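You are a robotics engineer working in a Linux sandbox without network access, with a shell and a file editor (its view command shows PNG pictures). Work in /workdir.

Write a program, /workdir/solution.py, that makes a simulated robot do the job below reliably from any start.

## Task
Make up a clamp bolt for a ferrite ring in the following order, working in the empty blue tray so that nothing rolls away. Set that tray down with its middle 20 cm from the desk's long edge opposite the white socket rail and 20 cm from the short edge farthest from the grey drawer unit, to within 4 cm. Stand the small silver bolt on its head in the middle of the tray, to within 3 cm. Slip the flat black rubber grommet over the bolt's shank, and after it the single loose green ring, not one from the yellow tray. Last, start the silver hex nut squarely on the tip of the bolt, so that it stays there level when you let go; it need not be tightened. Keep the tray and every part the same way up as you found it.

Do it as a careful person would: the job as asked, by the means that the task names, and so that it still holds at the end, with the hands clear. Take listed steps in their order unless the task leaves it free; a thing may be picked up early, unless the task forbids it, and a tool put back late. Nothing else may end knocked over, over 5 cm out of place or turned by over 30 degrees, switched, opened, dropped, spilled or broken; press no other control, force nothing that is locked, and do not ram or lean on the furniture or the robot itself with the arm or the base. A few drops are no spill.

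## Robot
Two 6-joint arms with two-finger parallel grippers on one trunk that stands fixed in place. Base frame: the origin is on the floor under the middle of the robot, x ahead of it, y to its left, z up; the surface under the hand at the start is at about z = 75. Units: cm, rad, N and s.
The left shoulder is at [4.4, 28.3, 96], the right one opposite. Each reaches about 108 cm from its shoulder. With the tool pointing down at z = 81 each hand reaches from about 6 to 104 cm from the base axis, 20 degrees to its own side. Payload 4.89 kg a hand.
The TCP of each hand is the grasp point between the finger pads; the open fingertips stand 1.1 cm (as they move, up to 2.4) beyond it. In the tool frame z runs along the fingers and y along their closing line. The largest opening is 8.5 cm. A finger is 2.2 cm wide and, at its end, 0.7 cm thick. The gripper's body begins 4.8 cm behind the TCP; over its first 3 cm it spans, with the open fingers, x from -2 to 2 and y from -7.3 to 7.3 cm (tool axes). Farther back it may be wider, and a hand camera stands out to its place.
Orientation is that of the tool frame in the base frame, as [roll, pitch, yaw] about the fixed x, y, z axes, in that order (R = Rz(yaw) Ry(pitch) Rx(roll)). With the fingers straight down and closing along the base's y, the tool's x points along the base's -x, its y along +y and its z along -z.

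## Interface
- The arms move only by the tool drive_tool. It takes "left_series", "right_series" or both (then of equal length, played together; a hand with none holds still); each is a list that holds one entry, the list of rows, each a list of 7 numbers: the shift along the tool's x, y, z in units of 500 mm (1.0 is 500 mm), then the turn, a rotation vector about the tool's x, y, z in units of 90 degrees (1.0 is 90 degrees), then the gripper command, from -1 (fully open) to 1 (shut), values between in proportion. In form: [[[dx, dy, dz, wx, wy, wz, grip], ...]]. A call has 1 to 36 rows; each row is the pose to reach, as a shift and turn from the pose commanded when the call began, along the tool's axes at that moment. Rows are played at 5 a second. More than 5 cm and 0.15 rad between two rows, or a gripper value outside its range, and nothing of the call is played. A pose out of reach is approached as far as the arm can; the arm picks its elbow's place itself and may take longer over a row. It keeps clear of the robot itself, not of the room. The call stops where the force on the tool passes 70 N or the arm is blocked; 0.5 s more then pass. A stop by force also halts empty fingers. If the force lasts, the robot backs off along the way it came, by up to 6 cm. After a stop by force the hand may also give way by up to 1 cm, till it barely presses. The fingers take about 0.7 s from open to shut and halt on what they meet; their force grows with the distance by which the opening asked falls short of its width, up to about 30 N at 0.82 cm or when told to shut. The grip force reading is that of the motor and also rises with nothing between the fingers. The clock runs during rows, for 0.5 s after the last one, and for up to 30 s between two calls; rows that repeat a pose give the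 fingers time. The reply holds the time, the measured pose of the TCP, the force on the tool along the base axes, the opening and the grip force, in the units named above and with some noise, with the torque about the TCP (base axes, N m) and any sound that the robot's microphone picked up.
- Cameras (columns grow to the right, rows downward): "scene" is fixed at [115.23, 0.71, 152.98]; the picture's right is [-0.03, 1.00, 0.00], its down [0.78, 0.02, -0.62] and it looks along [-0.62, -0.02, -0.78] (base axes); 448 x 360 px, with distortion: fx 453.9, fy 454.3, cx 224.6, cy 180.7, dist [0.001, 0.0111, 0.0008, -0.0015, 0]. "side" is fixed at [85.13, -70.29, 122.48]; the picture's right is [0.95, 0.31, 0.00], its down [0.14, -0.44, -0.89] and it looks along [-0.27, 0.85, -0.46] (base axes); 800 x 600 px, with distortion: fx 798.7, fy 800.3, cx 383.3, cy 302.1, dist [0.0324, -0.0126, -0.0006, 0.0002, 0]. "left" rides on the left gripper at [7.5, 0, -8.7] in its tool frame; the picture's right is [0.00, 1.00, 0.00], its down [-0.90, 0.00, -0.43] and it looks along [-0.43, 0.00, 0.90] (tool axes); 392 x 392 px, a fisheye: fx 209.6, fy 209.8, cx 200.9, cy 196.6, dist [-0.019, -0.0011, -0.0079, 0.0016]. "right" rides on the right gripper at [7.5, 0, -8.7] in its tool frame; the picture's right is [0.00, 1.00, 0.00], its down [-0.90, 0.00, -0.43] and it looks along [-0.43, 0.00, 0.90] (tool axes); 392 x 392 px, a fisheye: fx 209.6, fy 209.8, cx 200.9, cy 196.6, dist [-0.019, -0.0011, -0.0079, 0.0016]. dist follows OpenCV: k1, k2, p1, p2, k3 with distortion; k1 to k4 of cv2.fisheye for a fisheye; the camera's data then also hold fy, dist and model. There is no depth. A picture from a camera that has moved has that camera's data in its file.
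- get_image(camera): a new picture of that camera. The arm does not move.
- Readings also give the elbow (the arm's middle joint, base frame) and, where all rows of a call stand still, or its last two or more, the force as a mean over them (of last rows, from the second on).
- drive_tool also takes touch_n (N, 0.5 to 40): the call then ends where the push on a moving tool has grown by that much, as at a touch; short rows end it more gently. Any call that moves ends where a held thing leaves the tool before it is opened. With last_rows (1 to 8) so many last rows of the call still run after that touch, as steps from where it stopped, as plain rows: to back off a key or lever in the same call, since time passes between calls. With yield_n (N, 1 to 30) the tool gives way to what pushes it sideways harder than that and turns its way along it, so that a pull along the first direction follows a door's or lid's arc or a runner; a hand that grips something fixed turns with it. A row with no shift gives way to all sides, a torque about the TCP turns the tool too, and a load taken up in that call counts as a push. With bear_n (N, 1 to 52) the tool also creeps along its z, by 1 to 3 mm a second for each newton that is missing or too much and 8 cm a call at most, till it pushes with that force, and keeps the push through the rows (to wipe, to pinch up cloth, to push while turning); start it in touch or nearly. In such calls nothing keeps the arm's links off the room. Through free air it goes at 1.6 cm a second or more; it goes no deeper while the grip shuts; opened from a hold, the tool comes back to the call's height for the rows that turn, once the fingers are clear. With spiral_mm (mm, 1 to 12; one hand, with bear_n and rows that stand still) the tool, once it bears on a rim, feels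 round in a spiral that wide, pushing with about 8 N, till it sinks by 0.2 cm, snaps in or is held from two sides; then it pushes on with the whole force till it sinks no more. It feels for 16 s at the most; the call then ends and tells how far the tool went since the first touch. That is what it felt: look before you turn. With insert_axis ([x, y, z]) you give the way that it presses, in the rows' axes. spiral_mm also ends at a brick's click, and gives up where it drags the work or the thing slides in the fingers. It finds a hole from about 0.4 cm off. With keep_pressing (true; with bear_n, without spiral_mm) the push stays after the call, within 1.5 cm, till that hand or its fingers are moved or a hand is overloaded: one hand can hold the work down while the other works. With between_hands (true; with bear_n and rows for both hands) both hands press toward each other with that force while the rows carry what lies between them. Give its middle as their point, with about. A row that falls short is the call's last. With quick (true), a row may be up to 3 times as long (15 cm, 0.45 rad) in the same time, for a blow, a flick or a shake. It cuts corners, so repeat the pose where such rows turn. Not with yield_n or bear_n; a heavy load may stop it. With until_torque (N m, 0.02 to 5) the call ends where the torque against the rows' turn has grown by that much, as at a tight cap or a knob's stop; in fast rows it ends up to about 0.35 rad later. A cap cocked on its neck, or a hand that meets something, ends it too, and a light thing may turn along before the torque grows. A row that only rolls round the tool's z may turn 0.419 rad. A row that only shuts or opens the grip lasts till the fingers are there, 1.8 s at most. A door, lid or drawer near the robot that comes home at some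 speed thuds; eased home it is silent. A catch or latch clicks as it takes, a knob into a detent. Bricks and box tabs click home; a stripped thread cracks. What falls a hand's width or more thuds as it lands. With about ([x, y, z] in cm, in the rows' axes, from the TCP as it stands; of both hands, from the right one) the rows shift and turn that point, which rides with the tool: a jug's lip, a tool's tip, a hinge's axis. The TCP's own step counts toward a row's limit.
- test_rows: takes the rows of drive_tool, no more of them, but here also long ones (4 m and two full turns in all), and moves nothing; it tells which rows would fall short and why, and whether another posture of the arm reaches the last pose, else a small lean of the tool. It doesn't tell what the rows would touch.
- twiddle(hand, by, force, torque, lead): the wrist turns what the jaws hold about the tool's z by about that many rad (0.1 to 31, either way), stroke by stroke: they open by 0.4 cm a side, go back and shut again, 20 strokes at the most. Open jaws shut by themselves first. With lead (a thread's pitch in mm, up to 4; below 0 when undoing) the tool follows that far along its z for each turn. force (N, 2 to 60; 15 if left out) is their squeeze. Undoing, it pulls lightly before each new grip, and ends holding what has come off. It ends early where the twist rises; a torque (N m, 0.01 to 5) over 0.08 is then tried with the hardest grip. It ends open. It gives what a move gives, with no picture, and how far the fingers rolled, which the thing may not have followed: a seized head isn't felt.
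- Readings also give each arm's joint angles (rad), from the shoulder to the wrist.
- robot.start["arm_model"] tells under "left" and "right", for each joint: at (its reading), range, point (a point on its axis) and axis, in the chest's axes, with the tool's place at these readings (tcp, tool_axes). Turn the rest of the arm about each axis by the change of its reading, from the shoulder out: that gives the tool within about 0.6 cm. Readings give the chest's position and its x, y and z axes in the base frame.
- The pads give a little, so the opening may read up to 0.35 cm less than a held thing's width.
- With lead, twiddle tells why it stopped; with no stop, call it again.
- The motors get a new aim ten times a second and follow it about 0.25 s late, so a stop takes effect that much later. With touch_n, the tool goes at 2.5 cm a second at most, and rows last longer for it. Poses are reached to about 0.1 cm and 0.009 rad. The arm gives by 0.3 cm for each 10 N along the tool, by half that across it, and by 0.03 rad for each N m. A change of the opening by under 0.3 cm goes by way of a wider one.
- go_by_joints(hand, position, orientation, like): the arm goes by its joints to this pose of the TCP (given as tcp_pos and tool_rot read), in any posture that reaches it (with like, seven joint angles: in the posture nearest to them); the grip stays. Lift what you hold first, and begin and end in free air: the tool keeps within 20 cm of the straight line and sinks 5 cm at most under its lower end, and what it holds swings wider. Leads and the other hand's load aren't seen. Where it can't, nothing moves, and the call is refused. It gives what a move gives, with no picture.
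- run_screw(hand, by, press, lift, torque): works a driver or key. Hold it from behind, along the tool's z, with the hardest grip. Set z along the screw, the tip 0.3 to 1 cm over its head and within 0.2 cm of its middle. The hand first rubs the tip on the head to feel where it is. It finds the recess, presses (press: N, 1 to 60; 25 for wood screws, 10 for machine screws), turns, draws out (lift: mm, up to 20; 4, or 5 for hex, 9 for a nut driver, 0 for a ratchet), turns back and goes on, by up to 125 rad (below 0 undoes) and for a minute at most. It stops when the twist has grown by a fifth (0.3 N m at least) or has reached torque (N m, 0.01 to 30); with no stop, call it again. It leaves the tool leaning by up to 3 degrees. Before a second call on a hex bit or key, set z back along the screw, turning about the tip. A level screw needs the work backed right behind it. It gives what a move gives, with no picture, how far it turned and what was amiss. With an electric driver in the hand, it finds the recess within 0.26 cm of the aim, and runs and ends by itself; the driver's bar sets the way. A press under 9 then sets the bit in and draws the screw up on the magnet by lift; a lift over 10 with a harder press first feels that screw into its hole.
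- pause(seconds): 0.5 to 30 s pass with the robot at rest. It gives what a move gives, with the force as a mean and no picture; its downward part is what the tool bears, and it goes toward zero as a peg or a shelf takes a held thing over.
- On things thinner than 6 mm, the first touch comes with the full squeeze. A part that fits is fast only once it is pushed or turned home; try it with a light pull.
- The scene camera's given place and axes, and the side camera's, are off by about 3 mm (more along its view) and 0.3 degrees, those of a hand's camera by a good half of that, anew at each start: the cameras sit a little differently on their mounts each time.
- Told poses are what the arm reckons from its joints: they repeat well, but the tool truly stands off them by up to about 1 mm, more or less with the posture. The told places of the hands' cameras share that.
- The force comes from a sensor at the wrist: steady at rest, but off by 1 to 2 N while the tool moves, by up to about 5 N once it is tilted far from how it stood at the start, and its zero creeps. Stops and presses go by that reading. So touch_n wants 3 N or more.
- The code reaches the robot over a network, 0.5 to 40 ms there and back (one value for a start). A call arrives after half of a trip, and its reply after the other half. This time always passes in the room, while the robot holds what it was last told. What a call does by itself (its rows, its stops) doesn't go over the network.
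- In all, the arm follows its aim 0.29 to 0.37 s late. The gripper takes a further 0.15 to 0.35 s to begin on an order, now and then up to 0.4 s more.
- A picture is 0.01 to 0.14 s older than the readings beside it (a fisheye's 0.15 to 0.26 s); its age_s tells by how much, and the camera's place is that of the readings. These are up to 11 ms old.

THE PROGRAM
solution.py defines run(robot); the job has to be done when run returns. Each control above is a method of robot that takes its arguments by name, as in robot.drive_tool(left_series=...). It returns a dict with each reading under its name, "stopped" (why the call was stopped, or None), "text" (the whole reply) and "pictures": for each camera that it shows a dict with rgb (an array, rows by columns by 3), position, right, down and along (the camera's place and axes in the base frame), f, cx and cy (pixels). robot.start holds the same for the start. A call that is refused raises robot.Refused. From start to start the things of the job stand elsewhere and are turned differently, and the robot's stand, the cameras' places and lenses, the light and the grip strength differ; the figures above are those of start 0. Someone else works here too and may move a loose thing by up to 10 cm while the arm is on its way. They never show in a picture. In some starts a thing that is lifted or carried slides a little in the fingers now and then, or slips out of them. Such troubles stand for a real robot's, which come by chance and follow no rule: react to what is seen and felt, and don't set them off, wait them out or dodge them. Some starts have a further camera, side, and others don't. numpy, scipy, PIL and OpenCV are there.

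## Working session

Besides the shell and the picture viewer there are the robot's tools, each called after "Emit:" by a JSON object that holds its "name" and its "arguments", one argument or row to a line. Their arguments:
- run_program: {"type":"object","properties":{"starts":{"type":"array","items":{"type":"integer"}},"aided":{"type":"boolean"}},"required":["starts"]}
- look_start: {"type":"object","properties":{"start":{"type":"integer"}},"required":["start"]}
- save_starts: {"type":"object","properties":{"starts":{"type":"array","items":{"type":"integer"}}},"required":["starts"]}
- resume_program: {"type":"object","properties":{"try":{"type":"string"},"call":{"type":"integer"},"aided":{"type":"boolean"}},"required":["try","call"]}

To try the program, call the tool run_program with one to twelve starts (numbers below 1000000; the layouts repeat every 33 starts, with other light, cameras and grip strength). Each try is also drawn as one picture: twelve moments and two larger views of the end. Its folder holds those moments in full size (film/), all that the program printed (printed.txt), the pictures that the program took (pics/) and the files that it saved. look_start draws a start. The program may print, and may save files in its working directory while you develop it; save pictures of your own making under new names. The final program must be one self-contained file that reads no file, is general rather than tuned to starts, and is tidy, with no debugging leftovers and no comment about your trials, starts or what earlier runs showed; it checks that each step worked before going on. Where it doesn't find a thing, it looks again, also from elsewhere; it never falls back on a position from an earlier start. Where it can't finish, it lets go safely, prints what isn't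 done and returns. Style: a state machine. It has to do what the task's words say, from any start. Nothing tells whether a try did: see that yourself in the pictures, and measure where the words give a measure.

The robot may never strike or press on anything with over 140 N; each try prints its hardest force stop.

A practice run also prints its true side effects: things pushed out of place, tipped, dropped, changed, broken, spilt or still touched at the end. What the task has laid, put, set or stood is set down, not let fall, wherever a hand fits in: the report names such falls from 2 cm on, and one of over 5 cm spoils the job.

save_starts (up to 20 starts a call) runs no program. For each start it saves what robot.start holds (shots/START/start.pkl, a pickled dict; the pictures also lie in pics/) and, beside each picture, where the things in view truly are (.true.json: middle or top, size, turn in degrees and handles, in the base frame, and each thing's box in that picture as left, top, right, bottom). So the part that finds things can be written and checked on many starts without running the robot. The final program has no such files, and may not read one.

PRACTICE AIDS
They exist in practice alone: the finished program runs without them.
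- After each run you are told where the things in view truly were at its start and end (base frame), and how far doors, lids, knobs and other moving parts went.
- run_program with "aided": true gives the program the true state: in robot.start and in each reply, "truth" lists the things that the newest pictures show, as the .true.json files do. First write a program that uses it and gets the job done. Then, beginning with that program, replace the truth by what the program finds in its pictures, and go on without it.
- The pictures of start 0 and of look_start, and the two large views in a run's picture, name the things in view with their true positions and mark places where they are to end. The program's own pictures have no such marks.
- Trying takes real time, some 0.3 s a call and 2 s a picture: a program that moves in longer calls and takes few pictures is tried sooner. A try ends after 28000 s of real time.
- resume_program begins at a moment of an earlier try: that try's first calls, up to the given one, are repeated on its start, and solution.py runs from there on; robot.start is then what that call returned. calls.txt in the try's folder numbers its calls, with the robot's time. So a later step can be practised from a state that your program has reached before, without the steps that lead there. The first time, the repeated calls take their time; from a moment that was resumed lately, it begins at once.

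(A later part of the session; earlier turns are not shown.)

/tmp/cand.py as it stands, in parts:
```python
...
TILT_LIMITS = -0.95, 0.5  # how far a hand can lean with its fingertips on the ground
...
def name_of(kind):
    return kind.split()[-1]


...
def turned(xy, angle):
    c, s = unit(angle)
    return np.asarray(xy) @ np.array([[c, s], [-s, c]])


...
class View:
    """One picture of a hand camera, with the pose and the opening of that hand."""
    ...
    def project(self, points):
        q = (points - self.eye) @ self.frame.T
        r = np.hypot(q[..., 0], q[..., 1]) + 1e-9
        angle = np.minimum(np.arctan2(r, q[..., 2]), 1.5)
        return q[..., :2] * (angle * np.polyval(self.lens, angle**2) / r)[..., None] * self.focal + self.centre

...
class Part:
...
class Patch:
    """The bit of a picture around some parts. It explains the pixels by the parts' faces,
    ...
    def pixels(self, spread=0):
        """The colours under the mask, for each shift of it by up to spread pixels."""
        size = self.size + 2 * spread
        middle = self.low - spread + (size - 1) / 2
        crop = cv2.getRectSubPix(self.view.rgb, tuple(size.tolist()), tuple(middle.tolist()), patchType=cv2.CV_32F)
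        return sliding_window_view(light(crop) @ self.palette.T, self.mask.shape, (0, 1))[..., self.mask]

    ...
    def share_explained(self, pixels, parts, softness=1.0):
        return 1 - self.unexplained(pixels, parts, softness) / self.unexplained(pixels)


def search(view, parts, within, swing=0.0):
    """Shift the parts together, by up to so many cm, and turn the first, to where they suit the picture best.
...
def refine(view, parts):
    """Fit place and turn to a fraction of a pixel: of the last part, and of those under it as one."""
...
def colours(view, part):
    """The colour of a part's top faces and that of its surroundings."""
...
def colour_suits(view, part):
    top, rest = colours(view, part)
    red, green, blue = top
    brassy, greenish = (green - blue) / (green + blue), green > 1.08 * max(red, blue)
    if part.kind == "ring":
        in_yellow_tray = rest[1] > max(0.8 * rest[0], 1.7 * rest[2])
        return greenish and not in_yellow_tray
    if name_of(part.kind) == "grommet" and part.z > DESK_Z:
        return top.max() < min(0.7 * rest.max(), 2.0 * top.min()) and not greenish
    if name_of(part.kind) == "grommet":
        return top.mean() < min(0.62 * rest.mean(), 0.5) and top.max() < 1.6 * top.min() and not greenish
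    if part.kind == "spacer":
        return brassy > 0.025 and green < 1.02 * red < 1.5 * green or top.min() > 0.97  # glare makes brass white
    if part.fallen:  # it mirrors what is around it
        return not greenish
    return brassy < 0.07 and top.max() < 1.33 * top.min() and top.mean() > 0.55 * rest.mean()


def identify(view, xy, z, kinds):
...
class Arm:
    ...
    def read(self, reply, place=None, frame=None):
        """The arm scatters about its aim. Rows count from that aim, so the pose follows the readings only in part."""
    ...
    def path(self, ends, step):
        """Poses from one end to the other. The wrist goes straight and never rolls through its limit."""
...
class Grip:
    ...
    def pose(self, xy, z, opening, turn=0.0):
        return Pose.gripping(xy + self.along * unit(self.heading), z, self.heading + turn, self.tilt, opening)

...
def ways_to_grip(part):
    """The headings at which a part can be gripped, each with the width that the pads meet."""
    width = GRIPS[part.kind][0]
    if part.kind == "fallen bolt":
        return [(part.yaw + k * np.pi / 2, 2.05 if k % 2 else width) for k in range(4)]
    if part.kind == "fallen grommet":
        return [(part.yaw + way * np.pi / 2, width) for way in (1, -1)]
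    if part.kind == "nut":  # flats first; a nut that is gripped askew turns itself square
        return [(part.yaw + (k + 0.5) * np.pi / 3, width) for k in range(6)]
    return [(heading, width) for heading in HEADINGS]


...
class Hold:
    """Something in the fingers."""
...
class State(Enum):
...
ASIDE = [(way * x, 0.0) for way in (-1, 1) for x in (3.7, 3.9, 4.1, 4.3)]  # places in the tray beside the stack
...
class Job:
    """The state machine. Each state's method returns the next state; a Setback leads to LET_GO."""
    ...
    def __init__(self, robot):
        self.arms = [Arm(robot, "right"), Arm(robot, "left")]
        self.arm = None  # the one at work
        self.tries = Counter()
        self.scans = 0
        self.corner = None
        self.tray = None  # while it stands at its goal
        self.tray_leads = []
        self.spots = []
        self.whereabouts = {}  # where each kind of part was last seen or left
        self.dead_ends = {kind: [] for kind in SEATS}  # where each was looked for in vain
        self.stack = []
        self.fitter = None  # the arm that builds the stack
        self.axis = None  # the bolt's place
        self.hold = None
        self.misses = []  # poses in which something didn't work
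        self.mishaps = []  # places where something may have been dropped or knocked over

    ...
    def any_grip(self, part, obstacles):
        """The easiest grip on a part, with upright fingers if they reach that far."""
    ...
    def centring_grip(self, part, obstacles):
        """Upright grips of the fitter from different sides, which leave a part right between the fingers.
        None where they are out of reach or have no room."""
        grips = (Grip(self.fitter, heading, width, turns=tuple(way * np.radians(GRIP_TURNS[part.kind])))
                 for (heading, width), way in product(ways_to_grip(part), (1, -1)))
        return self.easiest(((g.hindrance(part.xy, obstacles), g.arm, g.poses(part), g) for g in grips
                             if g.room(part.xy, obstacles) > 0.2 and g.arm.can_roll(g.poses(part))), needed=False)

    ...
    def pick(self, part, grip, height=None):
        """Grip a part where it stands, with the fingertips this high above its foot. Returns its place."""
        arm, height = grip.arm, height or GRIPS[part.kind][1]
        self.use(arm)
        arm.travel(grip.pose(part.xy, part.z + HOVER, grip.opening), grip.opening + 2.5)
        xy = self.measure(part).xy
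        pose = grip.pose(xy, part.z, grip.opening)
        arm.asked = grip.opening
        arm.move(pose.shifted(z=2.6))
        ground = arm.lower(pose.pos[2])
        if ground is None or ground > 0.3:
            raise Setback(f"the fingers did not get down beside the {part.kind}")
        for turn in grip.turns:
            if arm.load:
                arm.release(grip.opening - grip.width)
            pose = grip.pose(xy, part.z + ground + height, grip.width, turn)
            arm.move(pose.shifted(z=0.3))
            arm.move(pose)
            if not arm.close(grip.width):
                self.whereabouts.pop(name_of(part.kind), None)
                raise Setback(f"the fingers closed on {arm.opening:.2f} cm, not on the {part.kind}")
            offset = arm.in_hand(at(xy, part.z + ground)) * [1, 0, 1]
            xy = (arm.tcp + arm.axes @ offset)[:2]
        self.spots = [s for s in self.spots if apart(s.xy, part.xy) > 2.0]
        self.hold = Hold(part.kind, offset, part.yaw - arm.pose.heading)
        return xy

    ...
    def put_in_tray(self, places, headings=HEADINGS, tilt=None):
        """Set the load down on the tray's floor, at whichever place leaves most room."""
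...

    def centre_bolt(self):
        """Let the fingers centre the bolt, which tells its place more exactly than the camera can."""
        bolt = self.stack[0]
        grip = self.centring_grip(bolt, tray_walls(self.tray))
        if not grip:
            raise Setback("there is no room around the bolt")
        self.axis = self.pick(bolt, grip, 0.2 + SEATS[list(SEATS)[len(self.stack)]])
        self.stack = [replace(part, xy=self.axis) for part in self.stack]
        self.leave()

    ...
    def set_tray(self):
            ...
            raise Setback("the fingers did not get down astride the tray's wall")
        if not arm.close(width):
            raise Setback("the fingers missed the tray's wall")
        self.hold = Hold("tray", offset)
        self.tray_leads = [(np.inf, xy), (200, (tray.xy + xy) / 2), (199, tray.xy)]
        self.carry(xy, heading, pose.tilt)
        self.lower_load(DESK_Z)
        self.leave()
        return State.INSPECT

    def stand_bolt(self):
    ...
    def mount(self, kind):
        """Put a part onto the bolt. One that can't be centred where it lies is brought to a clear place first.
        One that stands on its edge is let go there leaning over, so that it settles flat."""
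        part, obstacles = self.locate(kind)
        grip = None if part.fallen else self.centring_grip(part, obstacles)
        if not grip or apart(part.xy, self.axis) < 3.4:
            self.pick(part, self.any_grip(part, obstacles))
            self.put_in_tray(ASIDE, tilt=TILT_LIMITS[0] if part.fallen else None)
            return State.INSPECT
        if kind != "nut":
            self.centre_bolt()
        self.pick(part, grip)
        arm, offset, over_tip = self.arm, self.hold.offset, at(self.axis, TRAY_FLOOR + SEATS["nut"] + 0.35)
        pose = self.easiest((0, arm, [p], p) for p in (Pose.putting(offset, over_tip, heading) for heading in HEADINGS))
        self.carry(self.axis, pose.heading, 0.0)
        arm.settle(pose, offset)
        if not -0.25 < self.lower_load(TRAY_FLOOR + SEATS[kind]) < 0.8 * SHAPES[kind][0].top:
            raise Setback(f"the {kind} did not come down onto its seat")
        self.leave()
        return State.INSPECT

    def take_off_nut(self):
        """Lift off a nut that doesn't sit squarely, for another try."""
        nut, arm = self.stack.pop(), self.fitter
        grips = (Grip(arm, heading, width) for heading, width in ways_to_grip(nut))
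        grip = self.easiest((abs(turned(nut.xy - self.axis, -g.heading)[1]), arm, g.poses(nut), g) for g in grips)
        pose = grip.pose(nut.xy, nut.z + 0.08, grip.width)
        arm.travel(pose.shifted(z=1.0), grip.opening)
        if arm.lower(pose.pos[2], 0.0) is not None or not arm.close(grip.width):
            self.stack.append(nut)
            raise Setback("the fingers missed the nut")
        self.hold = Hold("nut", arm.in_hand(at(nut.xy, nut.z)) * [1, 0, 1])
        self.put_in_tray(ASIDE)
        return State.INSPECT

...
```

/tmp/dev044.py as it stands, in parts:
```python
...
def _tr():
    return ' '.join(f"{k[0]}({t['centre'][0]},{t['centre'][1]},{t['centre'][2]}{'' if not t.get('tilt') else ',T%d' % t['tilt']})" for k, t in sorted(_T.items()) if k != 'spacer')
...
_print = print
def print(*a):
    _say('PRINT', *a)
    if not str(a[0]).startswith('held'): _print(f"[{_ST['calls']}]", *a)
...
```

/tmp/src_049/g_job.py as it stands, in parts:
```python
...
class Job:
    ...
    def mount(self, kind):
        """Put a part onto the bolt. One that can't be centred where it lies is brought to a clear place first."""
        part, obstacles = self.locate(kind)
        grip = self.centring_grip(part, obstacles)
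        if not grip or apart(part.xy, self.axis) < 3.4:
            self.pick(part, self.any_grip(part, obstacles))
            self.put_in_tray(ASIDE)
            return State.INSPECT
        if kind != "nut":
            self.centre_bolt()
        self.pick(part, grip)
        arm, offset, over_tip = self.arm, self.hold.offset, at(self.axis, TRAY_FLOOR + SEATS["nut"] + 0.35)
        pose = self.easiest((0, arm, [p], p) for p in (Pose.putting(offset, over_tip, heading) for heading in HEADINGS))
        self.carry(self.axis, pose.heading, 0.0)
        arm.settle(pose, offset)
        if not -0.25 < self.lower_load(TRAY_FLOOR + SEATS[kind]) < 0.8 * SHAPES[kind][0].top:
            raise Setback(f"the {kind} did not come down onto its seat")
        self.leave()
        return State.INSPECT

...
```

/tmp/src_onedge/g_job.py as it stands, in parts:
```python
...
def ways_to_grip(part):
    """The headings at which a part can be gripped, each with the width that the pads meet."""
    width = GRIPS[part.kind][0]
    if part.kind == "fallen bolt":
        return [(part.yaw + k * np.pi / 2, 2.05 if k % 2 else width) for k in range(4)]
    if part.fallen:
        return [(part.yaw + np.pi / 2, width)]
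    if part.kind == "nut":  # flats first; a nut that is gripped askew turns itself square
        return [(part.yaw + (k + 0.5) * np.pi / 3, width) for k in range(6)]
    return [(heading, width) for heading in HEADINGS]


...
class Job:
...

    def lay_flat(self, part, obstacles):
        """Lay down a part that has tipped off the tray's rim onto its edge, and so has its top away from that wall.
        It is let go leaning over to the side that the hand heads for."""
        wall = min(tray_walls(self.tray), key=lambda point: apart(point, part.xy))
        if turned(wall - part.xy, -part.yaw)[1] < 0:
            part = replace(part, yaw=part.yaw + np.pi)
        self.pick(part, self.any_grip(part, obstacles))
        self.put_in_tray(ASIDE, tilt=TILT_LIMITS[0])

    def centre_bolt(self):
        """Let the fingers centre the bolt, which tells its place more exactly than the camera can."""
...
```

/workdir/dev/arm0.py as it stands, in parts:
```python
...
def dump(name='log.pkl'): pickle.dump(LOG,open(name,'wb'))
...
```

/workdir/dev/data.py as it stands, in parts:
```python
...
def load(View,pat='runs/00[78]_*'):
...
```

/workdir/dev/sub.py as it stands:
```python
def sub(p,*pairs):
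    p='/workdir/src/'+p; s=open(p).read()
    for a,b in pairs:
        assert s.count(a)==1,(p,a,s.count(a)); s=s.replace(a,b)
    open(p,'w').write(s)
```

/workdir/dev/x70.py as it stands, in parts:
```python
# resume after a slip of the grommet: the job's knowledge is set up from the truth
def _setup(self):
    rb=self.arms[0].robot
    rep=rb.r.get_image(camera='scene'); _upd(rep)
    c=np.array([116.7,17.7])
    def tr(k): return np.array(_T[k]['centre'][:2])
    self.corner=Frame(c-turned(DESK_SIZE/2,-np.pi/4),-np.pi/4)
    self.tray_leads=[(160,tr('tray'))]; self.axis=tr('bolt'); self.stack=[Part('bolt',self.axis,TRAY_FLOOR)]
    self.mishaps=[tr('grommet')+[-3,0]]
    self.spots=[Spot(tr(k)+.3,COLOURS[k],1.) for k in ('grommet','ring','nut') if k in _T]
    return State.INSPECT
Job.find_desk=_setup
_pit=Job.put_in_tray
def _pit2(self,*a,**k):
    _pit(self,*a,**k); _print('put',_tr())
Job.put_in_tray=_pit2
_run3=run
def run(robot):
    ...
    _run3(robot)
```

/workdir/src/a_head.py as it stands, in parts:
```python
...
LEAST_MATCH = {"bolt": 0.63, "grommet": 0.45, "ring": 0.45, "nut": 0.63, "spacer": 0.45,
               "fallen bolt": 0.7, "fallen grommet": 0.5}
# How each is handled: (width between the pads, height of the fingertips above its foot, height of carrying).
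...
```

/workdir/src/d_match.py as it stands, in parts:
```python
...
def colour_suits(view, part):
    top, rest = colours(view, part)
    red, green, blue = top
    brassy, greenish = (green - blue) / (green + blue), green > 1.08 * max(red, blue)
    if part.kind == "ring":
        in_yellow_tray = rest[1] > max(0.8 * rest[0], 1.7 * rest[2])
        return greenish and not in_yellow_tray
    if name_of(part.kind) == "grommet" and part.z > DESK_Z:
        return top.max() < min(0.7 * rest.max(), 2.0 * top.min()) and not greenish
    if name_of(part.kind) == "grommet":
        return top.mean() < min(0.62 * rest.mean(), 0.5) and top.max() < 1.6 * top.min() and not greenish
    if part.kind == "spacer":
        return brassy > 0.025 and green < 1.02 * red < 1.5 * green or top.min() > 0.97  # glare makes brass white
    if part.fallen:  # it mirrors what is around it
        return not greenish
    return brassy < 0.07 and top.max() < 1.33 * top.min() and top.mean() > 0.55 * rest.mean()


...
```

View /tmp/v.png

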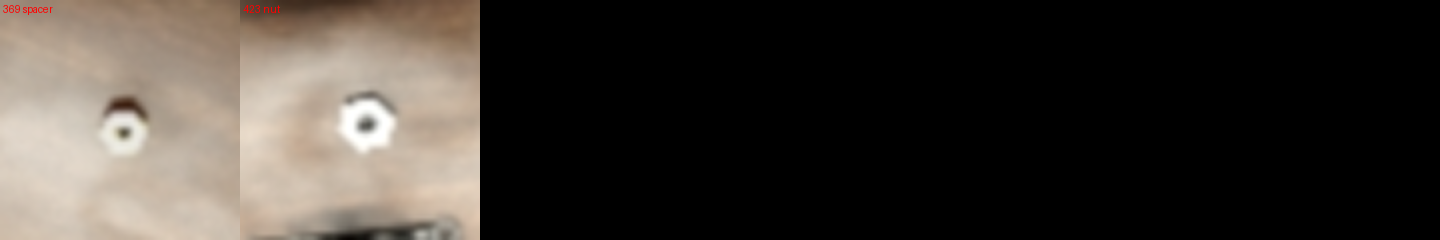

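```bash
cd /workdir && python - <<'E'
import sys; sys.path.insert(0,'dev')
from sub import sub
sub('g_job.py',
('''        return [(part.yaw + way * np.pi / 2, width) for way in (1, -1)]
''','''        return [(part.yaw + np.pi / 2, width)]
'''),
('''        self.hold = None
        self.misses''','''        self.hold = None
        self.picked_at = None  # where the last load came from
        self.misses'''),
('''        self.hold = Hold(part.kind, offset, part.yaw - arm.pose.heading)
''','''        self.hold, self.picked_at = Hold(part.kind, offset, part.yaw - arm.pose.heading), xy
'''),
('''One that can't be centred where it lies is brought to a clear place first.
        One that stands on its edge is let go there leaning over, so that it settles flat."""''','''One that can't be centred where it lies is brought to a clear place first."""'''),
('''        grip = None if part.fallen else self.centring_grip(part, obstacles)
''','''        if part.fallen:
            self.lay_flat(part, obstacles)
            return State.INSPECT
        grip = self.centring_grip(part, obstacles)
'''),
('''self.put_in_tray(ASIDE, tilt=TILT_LIMITS[0] if part.fallen else None)''','''self.put_in_tray(ASIDE)'''),
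('''    def centre_bolt(self):''','''    def lay_flat(self, part, obstacles):
        """Lay down a part that has landed on its edge, by letting it go while it leans over to the hand's heading.
        Its sides look alike. It has most likely tipped the way it went, with its top away from where it came from."""
        if turned(self.picked_at - part.xy, -part.yaw)[1] < 0:
            part = replace(part, yaw=part.yaw + np.pi)
        self.pick(part, self.any_grip(part, obstacles))
        self.put_in_tray(ASIDE, tilt=TILT_LIMITS[0])
        print(f"The {name_of(part.kind)} had landed on its edge, so it may be the other way up now.")

    def centre_bolt(self):'''))
s=open('dev/x70.py').read()
s=s.replace("    return State.INSPECT\nJob.find","    self.picked_at=np.array([89.2,1.5]); return State.INSPECT\nJob.find")
s=s.replace("_print('put',_tr())","_print('put',_tr()); Job.mount=lambda s,k: State.GIVE_UP")
open('dev/x70.py','w').write(s)
E
awk 'length>120' src/*.py; ./build.sh dev dev/x70.py; grep -n "^\[[0-9 ]*s\]   " runs/055_start686/trace.txt | sed -n 1,14p | cut -c1-140
cat src/*.py > /tmp/cand.py; OMP_NUM_THREADS=1 OPENBLAS_NUM_THREADS=1 python - <<'E'
import sys,pickle; sys.path.insert(0,'/tmp')
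import numpy as np, cand as S
L=pickle.load(open('runs/055_start686/log.pkl','rb'))
for e in L:
    if 'look_closely' in e['tag'] and e['call']<80:
        a=e['arm']; v=S.View(e['pic'],a['pos'],a['axes'],a['width'],a['bias']); p=np.array([83,-1.1,75.8]); uv=v.project(p)
        if np.linalg.norm(p-v.eye)<19 and abs(uv[0]-200)<25:
            s,=S.search(v,[S.Part('fallen grommet',p[:2]+.2,75.)],1.); r,=S.refine(v,[s]); w=S.Patch(v,[r],10)
            print(e['call'],round(s.match,2),S.colour_suits(v,s),round(r.match,2),w.share_explained(w.pixels()[0,0],[r]).round(2),np.degrees(r.yaw).round())
E
```

```text
1546 solution.py
1:[8 243s]   #2 inspect/find_stack/opposite_views bolt(59.80,-11.16) m0.94
2:[8 243s]   #2 inspect/find_stack/opposite_views bolt(59.80,-11.16) grommet(59.81,-11.17) m0.85
3:[8 243s]   #2 inspect/find_stack/opposite_views bolt(59.82,-10.88) m0.92
4:[8 243s]   #2 inspect/find_stack/opposite_views bolt(59.78,-10.86) grommet(59.93,-10.84) m0.94
8:[41 316s]   #17 locate/look_closely/look_at spacer(82.42,-1.59) m0.70
9:[41 316s]   #17 locate/look_closely/look_at fallen grommet(82.95,-1.14) m0.61
10:[43 319s]   #18 locate/look_closely/look_at spacer(84.21,-9.16) m0.96
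11:[45 326s]   #19 locate/look_closely/look_at spacer(98.66,-44.62) m0.58
12:[45 326s]   #19 locate/look_closely/look_at grommet(99.14,-45.01) m0.42
13:[45 326s]   #19 locate/look_closely/look_at nut(99.15,-44.65) m0.46
14:[47 332s]   #20 locate/look_closely/look_at spacer(90.41,-46.63) m0.32
15:[47 332s]   #20 locate/look_closely/look_at grommet(90.50,-46.21) m0.49
16:[49 335s]   #21 locate/look_closely/look_at spacer(86.52,-38.08) m0.62
17:[49 335s]   #21 locate/look_closely/look_at nut(86.73,-38.08) m0.58
41 0.53 True 0.63 0.5 33.0
78 0.43 True 0.53 0.52 30.0
```

Emit:
{"name": "resume_program", "arguments": {
  "try": "052_start686",
  "call": 92,
  "aided": true
}}

```text
start 686: the program ran to its end; ended at 1002 s after 331 calls; force stops 0; side effects: none; picture: runs/056_start686/film.png
truly, at the start (base frame, cm): blue board tray middle [63.5, 12.2, 76.1], turned 46.0 degrees; desk top top [116.7, 17.7, 75.0], turned -135.0 degrees; M6 bolt middle [76.3, 3.6, 76.0], turned -128.0 degrees; blue board tray top [63.5, 12.2, 75.2], turned 46.0 degrees; rubber grommet middle [89.2, 1.5, 75.2], turned -102.0 degrees; green ferrite ring middle [86.3, -16.7, 75.5], turned -3.0 degrees; M6 nut middle [84.2, -34.6, 75.2], turned -95.0 degrees; green plug middle [80.0, -38.9, 75.3], turned -98.0 degrees; gate transformer board middle [80.3, -47.9, 76.4], turned 40.0 degrees; transformer wire middle [82.1, -43.1, 75.3]; transformer wire middle [82.3, -43.0, 75.3]; blue plug middle [79.7, -52.3, 76.0], turned -131.0 degrees; driver board middle [87.3, -38.5, 76.0], turned 47.0 degrees; red pulse box middle [86.0, -52.7, 76.1], turned 45.0 degrees; power bridge board middle [91.9, -44.1, 77.8], turned 45.0 degrees; 4A gate lead plug middle [91.6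, -35.3, 75.3], turned -155.0 degrees
truly, at the end (base frame, cm): blue board tray middle [60.0, -10.8, 76.1], turned -4.0 degrees; desk top top [116.7, 17.7, 75.0], turned -135.0 degrees; M6 bolt middle [59.7, -10.8, 76.2], turned -144.0 degrees; blue board tray top [60.0, -10.8, 75.2], turned -4.0 degrees; rubber grommet middle [59.8, -10.8, 75.9], turned -94.0 degrees; green ferrite ring middle [59.8, -10.7, 76.6], turned -44.0 degrees; M6 nut middle [64.1, -11.0, 75.5], turned -50.0 degrees; blue plug middle [79.7, -52.3, 76.0], turned -131.0 degrees; gate transformer board middle [80.3, -47.9, 76.4], turned 40.0 degrees; green plug middle [80.0, -38.9, 75.3], turned -98.0 degrees; transformer wire middle [82.1, -43.1, 75.3]; transformer wire middle [82.3, -43.0, 75.3]
truly, parts that move: bench supply voltage knob turns from 0 (shut) to 270 (open) degrees: 0 at the start, 0 to 0 on the way, 0 at the end; bench supply current limit knob turns from 0 (shut) to 270 (open) degrees: 135 at the start, 135 to 135 on the way, 135 at the end; bench supply power button slides from 0 (shut) to 2 (open) mm: -0 at the start, -0 to -0 on the way, -0 at the end; kit tester function knob turns from 0 (shut) to 270 (open) degrees: 0 at the start, 0 to 0 on the way, 0 at the end; yellow-ringed fibre plug's bayonet sleeve turns from 90 (shut) to 0 (open) degrees: 0 at the start, 0 to 0 on the way, 0 at the end; pulse rate knob turns from 0 (shut) to 270 (open) degrees: 0 at the start, 0 to 0 on the way, 0 at the end; pulse width knob turns from 0 (shut) to 270 (open) degrees: 0 at the start, 0 to 0 on the way, 0 at the end; pulse box power button slides from 0 (shut) to 2 (open) mm: -0 at the start, -0 to -0 on the way, -0 at the end
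[90] ADD_GROMMET: the grommet is nowhere to be seen
[112] ADD_GROMMET: the load slipped out of the fingers
[242] START_NUT: the fingers closed on 0.80 cm, not on the nut
put b(59.7,-10.8,76.2) g(59.8,-10.8,75.9,T180) n(64.1,-11.0,75.5) r(59.8,-10.7,76.6) t(60.0,-10.8,76.1)
[328] Not done: nut
b(59.7,-10.8,76.2) g(59.8,-10.8,75.9,T180) n(64.1,-11.0,75.5) r(59.8,-10.7,76.6) t(60.0,-10.8,76.1) calls 328 pics 96 cpu 50
```

```bash
cd /workdir && grep -v "^\[[0-9 ]*s\]   " runs/056_start686/trace.txt | cut -c1-260 | sed -n 3,22p; grep "fallen" runs/056_start686/trace.txt | cut -c1-120; sed -n '108,114p' runs/056_start686/calls.txt | tr '\n' ';'
```

```text
[39 302s] scan (0.0,)
[75 377s] scan (9.0,)
[90 406s] PRINT ADD_GROMMET: the grommet is nowhere to be seen
[92 410s] let_go () -> INSPECT b(59.8,-11.0,76.2) g(83.0,-1.1,75.8,T90) n(84.2,-34.6,75.2) r(86.3,-16.7,75.5) t(60.0,-10.8,76.1)
[99 424s] read_stack b[0.06 0.09]m0.92 par [ 0.03 -0.05] axis [ 59.8  -10.96] bias [-0.05 -0.3   0.  ]
[99 424s] inspect () -> ADD_GROMMET b(59.8,-11.0,76.2) g(83.0,-1.1,75.8,T90) n(84.2,-34.6,75.2) r(86.3,-16.7,75.5) t(60.0,-10.8,76.1)
[102 430s] locate ('grommet',) fallen grommet [82.82 -1.09] m0.81
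[107 447s] lower right -0.02 at [83.   -1.04 77.36] F[0.0, -0.9, 0.4] h-1.03 t-0.00
[110 456s] close True w1.57 gf16.1
[110 456s] pick fallen grommet right h5.25 t0.00 al0.0 turns1 -> [82.97 -1.07] b(59.8,-11.0,76.2) g(83.0,-1.1,75.8,T90) n(84.2,-34.6,75.2) r(86.3,-16.7,75.5) t(60.0,-10.8,76.1)
[112 464s] SLIDE fallen grommet [-4.52  0.26  2.01] tilt 180 w 0.88
[112 464s] STOP stopped in row 27 (right hand): the held thing left the tool; the commanded pose is now the measured one _elbow: [37.09, -34.5, 124.0] right joints allow a turn about the tool's z of: [1.571, -4.538] chest position: [-0.01, -0.0, 95.99] chest a
[112 464s] PRINT ADD_GROMMET: the load slipped out of the fingers
[114 469s] let_go () -> INSPECT b(59.8,-11.0,76.2) g(75.3,-7.7,75.2,T180) n(84.2,-34.6,75.2) r(86.3,-16.7,75.5) t(60.0,-10.8,76.1)
[121 483s] read_stack b[0.03 0.05]m0.92 par [ 0.04 -0.02] axis [ 59.82 -10.94] bias [-0.03 -0.29  0.  ]
[121 483s] inspect () -> ADD_GROMMET b(59.8,-11.0,76.2) g(75.3,-7.7,75.2,T180) n(84.2,-34.6,75.2) r(86.3,-16.7,75.5) t(60.0,-10.8,76.1)
[126 494s] locate ('grommet',) grommet [75.32 -7.68] m0.94
[131 507s] lower right 0.02 at [ 59.85 -10.86  77.64] F[0.6, -0.3, 0.7] h-0.35 t0.00
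[134 517s] close True w0.61 gf26.8
[138 532s] close True w0.61 gf27.3
[41 309s]   #17 locate/look_closely/look_at fallen grommet(82.86,-1.02) m0.59
[78 387s]   #34 locate/look_closely/look_at fallen grommet(82.81,-1.06) m0.51
[102 430s]   #44 locate/look_closely/look_at fallen grommet(82.82,-1.09) m0.57
[102 430s] locate ('grommet',) fallen grommet [82.82 -1.09] m0.81
[105 438s]   #45 lay_flat/pick/measure fallen grommet(82.98,-1.06) m0.77
[110 456s] pick fallen grommet right h5.25 t0.00 al0.0 turns1 -> [82.97 -1.07] b(59.8,-11.0,76.2) g(83.0,-1.1,75.8,T90) 
[112 464s] SLIDE fallen grommet [-4.52  0.26  2.01] tilt 180 w 0.88
108 250.0 s get_image;109 256.7 s drive_tool;110 260.4 s drive_tool;111 260.4 s get_image;112 265.1 s drive_tool;113 265.1 s get_image;114 268.8 s drive_tool;
```

```bash
cd /workdir && cat > dev/ident4.py <<'E'
# spacer against nut/bolt: shape matches and colours on all close looks of the aided runs
import sys,pickle,glob; sys.path.insert(0,'/tmp')
import numpy as np, cand as S
rows=[]
for f in sorted(glob.glob('runs/0[345][0-9]_*/log.pkl'))[int(sys.argv[1])::2]:
    try: L=pickle.load(open(f,'rb'))
    except Exception: continue
    for e in L:
        if 'look_closely' not in e['tag']: continue
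        a=e['arm']; v=S.View(e['pic'],a['pos'],a['axes'],a['width'],a.get('bias',np.zeros(3)))
        for k in ('nut','spacer','bolt'):
            t=e['T'].get(k)
            if not t or t.get('tilt') or abs(t['centre'][2]-{'nut':75.25,'spacer':75.5,'bolt':76.}[k])>.1: continue
            p=np.array(t['centre']); uv=v.project(p)
            if np.linalg.norm(p-v.eye)<19 and abs(uv[0]-200)<25 and 40<uv[1]<300:
                r={}
                for kind in ('spacer','nut','bolt'):
                    s,=S.search(v,[S.Part(kind,p[:2]+.2,75.)],1.); q,=S.refine(v,[s]); w=S.Patch(v,[q],10)
                    r[kind]=(s.match,bool(S.colour_suits(v,s)),float(w.share_explained(w.pixels()[0,0],[q])),S.colours(v,s)[0])
                rows.append((f,e['call'],k,r))
pickle.dump(rows,open(f'/tmp/ident4_{sys.argv[1]}.pkl','wb'))
E
export OMP_NUM_THREADS=1 OPENBLAS_NUM_THREADS=1; (timeout 500 python dev/ident4.py 0 & timeout 500 python dev/ident4.py 1; wait); python - <<'E'
import pickle,collections
rows=sum((pickle.load(open(f'/tmp/ident4_{i}.pkl','rb')) for i in (0,1)),[])
L={'spacer':.45,'nut':.63,'bolt':.63}
for name,rule in (('now',lambda r:r[1]),('>0.8',lambda r:r[1] or r[3].min()>.8),('always',lambda r:True)):
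    c=collections.Counter()
    for f,call,k,r in rows:
        ok={n:x[2] for n,x in r.items() if x[0]>.3 and (rule(x) if n=='spacer' else x[1])}
        b=max(ok,key=ok.get,default=None); c[k,b if b and ok[b]>L[b] else None]+=1
    print(name,sorted(c.items(),key=str))
E
```

```text
now [(('bolt', 'bolt'), 76), (('nut', 'nut'), 119), (('nut', None), 8), (('spacer', 'nut'), 4), (('spacer', 'spacer'), 45)]
>0.8 [(('bolt', 'bolt'), 76), (('nut', 'nut'), 119), (('nut', None), 8), (('spacer', 'spacer'), 49)]
always [(('bolt', 'bolt'), 76), (('nut', 'nut'), 119), (('nut', None), 8), (('spacer', 'spacer'), 49)]
```

```bash
cd /workdir && sed -i 's/or top.min() > 0.97  # glare/or top.min() > 0.8  # glare/' src/d_match.py && sed -i 's/"fallen grommet": 0.5}/"fallen grommet": 0.45}/' src/a_head.py && grep -n "glare makes" src/d_match.py && cat >> dev/x70.py <<'E'
_lf=Job.lay_flat
def _lf2(self,*a):
    Job.mount=lambda s,k: State.GIVE_UP
    _lf(self,*a)
Job.lay_flat=_lf2
E
./build.sh dev dev/x70.py
```

```text
168:        return brassy > 0.025 and green < 1.02 * red < 1.5 * green or top.min() > 0.8  # glare makes brass white
1551 solution.py
```

Emit:
{"name": "resume_program", "arguments": {
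  "try": "052_start686",
  "call": 92,
  "aided": true
}}

```text
start 686: the program ran to its end; ended at 394 s after 70 calls; force stops 0; side effects: none; picture: runs/057_start686/film.png
truly, at the start (base frame, cm): blue board tray middle [63.5, 12.2, 76.1], turned 46.0 degrees; desk top top [116.7, 17.7, 75.0], turned -135.0 degrees; M6 bolt middle [76.3, 3.6, 76.0], turned -128.0 degrees; blue board tray top [63.5, 12.2, 75.2], turned 46.0 degrees; rubber grommet middle [89.2, 1.5, 75.2], turned -102.0 degrees; green ferrite ring middle [86.3, -16.7, 75.5], turned -3.0 degrees; M6 nut middle [84.2, -34.6, 75.2], turned -95.0 degrees; green plug middle [80.0, -38.9, 75.3], turned -98.0 degrees; gate transformer board middle [80.3, -47.9, 76.4], turned 40.0 degrees; transformer wire middle [82.1, -43.1, 75.3]; transformer wire middle [82.3, -43.0, 75.3]; blue plug middle [79.7, -52.3, 76.0], turned -131.0 degrees; driver board middle [87.3, -38.5, 76.0], turned 47.0 degrees; red pulse box middle [86.0, -52.7, 76.1], turned 45.0 degrees; power bridge board middle [91.9, -44.1, 77.8], turned 45.0 degrees; 4A gate lead plug middle [91.6, -35.3, 75.3], turned -155.0 degrees
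truly, at the end (base frame, cm): blue board tray middle [60.0, -10.8, 76.1], turned -4.0 degrees; desk top top [116.7, 17.7, 75.0], turned -135.0 degrees; M6 bolt middle [59.9, -11.0, 76.2], turned -145.0 degrees; blue board tray top [60.0, -10.8, 75.2], turned -4.0 degrees; rubber grommet middle [55.7, -11.7, 75.5], turned -168.0 degrees; green ferrite ring middle [86.3, -16.7, 75.5], turned -3.0 degrees; M6 nut middle [84.2, -34.6, 75.2], turned -95.0 degrees; blue plug middle [79.7, -52.3, 76.0], turned -131.0 degrees; gate transformer board middle [80.3, -47.9, 76.4], turned 40.0 degrees; green plug middle [80.0, -38.9, 75.3], turned -98.0 degrees; transformer wire middle [82.1, -43.1, 75.3]; transformer wire middle [82.3, -43.0, 75.3]
truly, parts that move: bench supply voltage knob turns from 0 (shut) to 270 (open) degrees: 0 at the start, 0 to 0 on the way, 0 at the end; bench supply current limit knob turns from 0 (shut) to 270 (open) degrees: 135 at the start, 135 to 135 on the way, 135 at the end; bench supply power button slides from 0 (shut) to 2 (open) mm: -0 at the start, -0 to -0 on the way, -0 at the end; kit tester function knob turns from 0 (shut) to 270 (open) degrees: 0 at the start, 0 to 0 on the way, 0 at the end; yellow-ringed fibre plug's bayonet sleeve turns from 90 (shut) to 0 (open) degrees: 0 at the start, 0 to 0 on the way, 0 at the end
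put b(59.9,-11.0,76.2) g(55.7,-11.7,75.5,T180) n(84.2,-34.6,75.2) r(86.3,-16.7,75.5) t(60.0,-10.8,76.1)
[57] The grommet had landed on its edge, so it may be the other way up now.
[67] Not done: grommet, ring, nut
b(59.9,-11.0,76.2) g(55.7,-11.7,75.5,T180) n(84.2,-34.6,75.2) r(86.3,-16.7,75.5) t(60.0,-10.8,76.1) calls 67 pics 22 cpu 14
```

```bash
cd /workdir && grep -v "^\[[0-9 ]*s\]   " runs/057_start686/trace.txt | cut -c1-200 | sed -n 3,22p
```

```text
[39 305s] scan (0.0,)
[41 312s] locate ('grommet',) fallen grommet [82.87 -1.02] m0.47
[46 327s] lower right -0.02 at [83.   -1.06 77.36] F[0.6, -0.2, 1.7] h-0.98 t0.00
[49 336s] close True w1.57 gf18.4
[49 336s] pick fallen grommet right h5.30 t0.00 al0.0 turns1 -> [83.   -1.04] b(59.8,-11.0,76.2) g(83.0,-1.1,75.9,T90) n(84.2,-34.6,75.2) r(86.3,-16.7,75.5) t(60.0,-10.8,76.1)
[55 364s] lower right 0.88 at [ 55.81 -12.55  77.56] F[-0.8, 2.1, 2.8] h-1.57 t-0.95
[56 366s] SLIDE fallen grommet [-1.13 -0.06  0.17] tilt 180 w 2.56
[57 368s] PRINT The grommet had landed on its edge, so it may be the other way up now.
[57 368s] mount ('grommet',) -> INSPECT b(59.9,-11.0,76.2) g(55.7,-11.7,75.5,T180) n(84.2,-34.6,75.2) r(86.3,-16.7,75.5) t(60.0,-10.8,76.1)
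[65 385s] read_stack b[0.06 0.07]m0.91 par [-0.06 -0.04] axis [ 59.81 -10.94] bias [-0.05 -0.29 -0.  ]
[65 385s] inspect () -> ADD_GROMMET b(59.9,-11.0,76.2) g(55.7,-11.7,75.5,T180) n(84.2,-34.6,75.2) r(86.3,-16.7,75.5) t(60.0,-10.8,76.1)
[67 394s] PRINT Not done: grommet, ring, nut
```

```bash
cd /workdir && python - <<'E'
import sys; sys.path.insert(0,'dev')
from sub import sub
sub('g_job.py',
('''        return [(part.yaw + np.pi / 2, width)]
''','''        return [(part.yaw + way * np.pi / 2, width) for way in (1, -1)]
'''),
('''        self.picked_at = None  # where the last load came from
''',''),
('''        self.hold, self.picked_at = Hold(part.kind, offset, part.yaw - arm.pose.heading), xy
''','''        self.hold = Hold(part.kind, offset, part.yaw - arm.pose.heading)
'''),
('''by letting it go while it leans over to the hand's heading.
        Its sides look alike. It has most likely tipped the way it went, with its top away from where it came from."""
        if turned(self.picked_at - part.xy, -part.yaw)[1] < 0:
            part = replace(part, yaw=part.yaw + np.pi)
''','''by letting it go while it leans far over."""
'''),
('''had landed on its edge, so it may be the other way up now.")''','''had landed on its edge. Its sides look alike, so it may be upside down now.")'''))
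E
awk 'length>120' src/*.py; ./build.sh final && cp solution.py /tmp/solution_058.py && diff /tmp/solution_049.py solution.py
```

```text
1435 solution.py
32c32
< RAISING_TILTS = -0.95, 0.5  # of the hand, as it takes up a fallen bolt and as it stands it on its head
---
> TILT_LIMITS = -0.95, 0.5  # how far a hand can lean with its fingertips on the ground
44a45
>     dull: bool = False  # its faces can't be told from each other, or from those of the part's other pieces
69a71,72
>     "fallen grommet": tuple(Prism(4, 0.25, 0.0, 0.8 - rise, 0.8 + rise, (-half, half), dull=True)  # on its edge
>                             for rise, half in ((0.3, 0.78), (0.58, 0.62), (0.78, 0.35))),
72c75,76
< LEAST_MATCH = {"bolt": 0.63, "grommet": 0.45, "ring": 0.45, "nut": 0.63, "spacer": 0.45, "fallen bolt": 0.7}
---
> LEAST_MATCH = {"bolt": 0.63, "grommet": 0.45, "ring": 0.45, "nut": 0.63, "spacer": 0.45,
>                "fallen bolt": 0.7, "fallen grommet": 0.45}
80a85
>     "fallen grommet": (1.58, 0.12, 3.7),
269c274
<     yaw: float = 0.0  # where a corner of its hexagon points, or the tip of a fallen bolt
---
>     yaw: float = 0.0  # where a corner of its hexagon points, or the length of a fallen part
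274c279
<         return self.kind == "fallen bolt"
---
>         return self.kind != name_of(self.kind)
325c330
<                     slices.append((z, (i, j), part, prism))
---
>                     slices.append((z, (i, 0 if prism.dull else j), part, prism))
338,339c343,344
<             for name, share in shares.items():
<                 if prism.hole or name in ("top", "wall"):
---
>             for name, share in ({"dull": new} if prism.dull else shares).items():
>                 if prism.hole or name not in ("bore", "through"):
383c388
<     if lead.fallen and not swing:  # a glaring head suits any yaw, so the shank is sought all around it
---
>     if lead.kind == "fallen bolt" and not swing:  # a glaring head suits any yaw, so the shank is sought all around it
415c420
<     top = sum(share for key, share in faces.items() if key[-1] == "top")
---
>     top = sum(share for key, share in faces.items() if key[-1] in ("top", "dull"))
426c431
<     if part.kind == "grommet" and part.z > DESK_Z:
---
>     if name_of(part.kind) == "grommet" and part.z > DESK_Z:
428c433
<     if part.kind == "grommet":
---
>     if name_of(part.kind) == "grommet":
431c436
<         return brassy > 0.025 and green < 1.02 * red < 1.5 * green or top.min() > 0.97  # glare makes brass white
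---
>         return brassy > 0.025 and green < 1.02 * red < 1.5 * green or top.min() > 0.8  # glare makes brass white
854c859
<     if part.fallen:
---
>     if part.kind == "fallen bolt":
855a861,862
>     if part.kind == "fallen grommet":
>         return [(part.yaw + way * np.pi / 2, width) for way in (1, -1)]
1059a1067,1075
>     def recognise(self, view, xy, z, sought):
>         """The part at a spot. The one that is sought may have fallen over, where it has been handled."""
>         kinds = ["spacer", *list(SEATS)[len(self.stack):]] if z == DESK_Z else [sought]
>         handled = z == TRAY_FLOOR or any(apart(xy, place) < 15 for place in self.mishaps)
>         part = identify(view, xy, z, kinds + ["fallen bolt"] * (handled and sought == "bolt"))
>         if not part and handled and sought == "grommet":
>             return identify(view, xy, z, ["fallen grommet"])
>         return part
> 
1070,1073c1086
<                 likely = ["spacer", *list(SEATS)[len(self.stack):]] if z == DESK_Z else [kind]
<                 if kind == "bolt" and (z == TRAY_FLOOR or any(apart(seed, place) < 15 for place in self.mishaps)):
<                     likely.append("fallen bolt")
<                 part = identify(self.uncluttered(view, z, Part(kind, seed, z)), seed, z, likely)
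---
>                 part = self.recognise(self.uncluttered(view, z, Part(kind, seed, z)), seed, z, kind)
1163c1176
<         grips = (Grip(arm, bolt.yaw, GRIPS["bolt"][0], RAISING_TILTS[0], 0.3) for arm in self.arms)
---
>         grips = (Grip(arm, bolt.yaw, GRIPS["bolt"][0], TILT_LIMITS[0], 0.3) for arm in self.arms)
1240a1254,1259
>     def lay_flat(self, part, obstacles):
>         """Lay down a part that has landed on its edge, by letting it go while it leans far over."""
>         self.pick(part, self.any_grip(part, obstacles))
>         self.put_in_tray(ASIDE, tilt=TILT_LIMITS[0])
>         print(f"The {name_of(part.kind)} had landed on its edge. Its sides look alike, so it may be upside down now.")
> 
1318c1337
<             self.put_in_tray(MIDDLE, tilt=RAISING_TILTS[1])
---
>             self.put_in_tray(MIDDLE, tilt=TILT_LIMITS[1])
1327a1347,1349
>         if part.fallen:
>             self.lay_flat(part, obstacles)
>             return State.INSPECT
```

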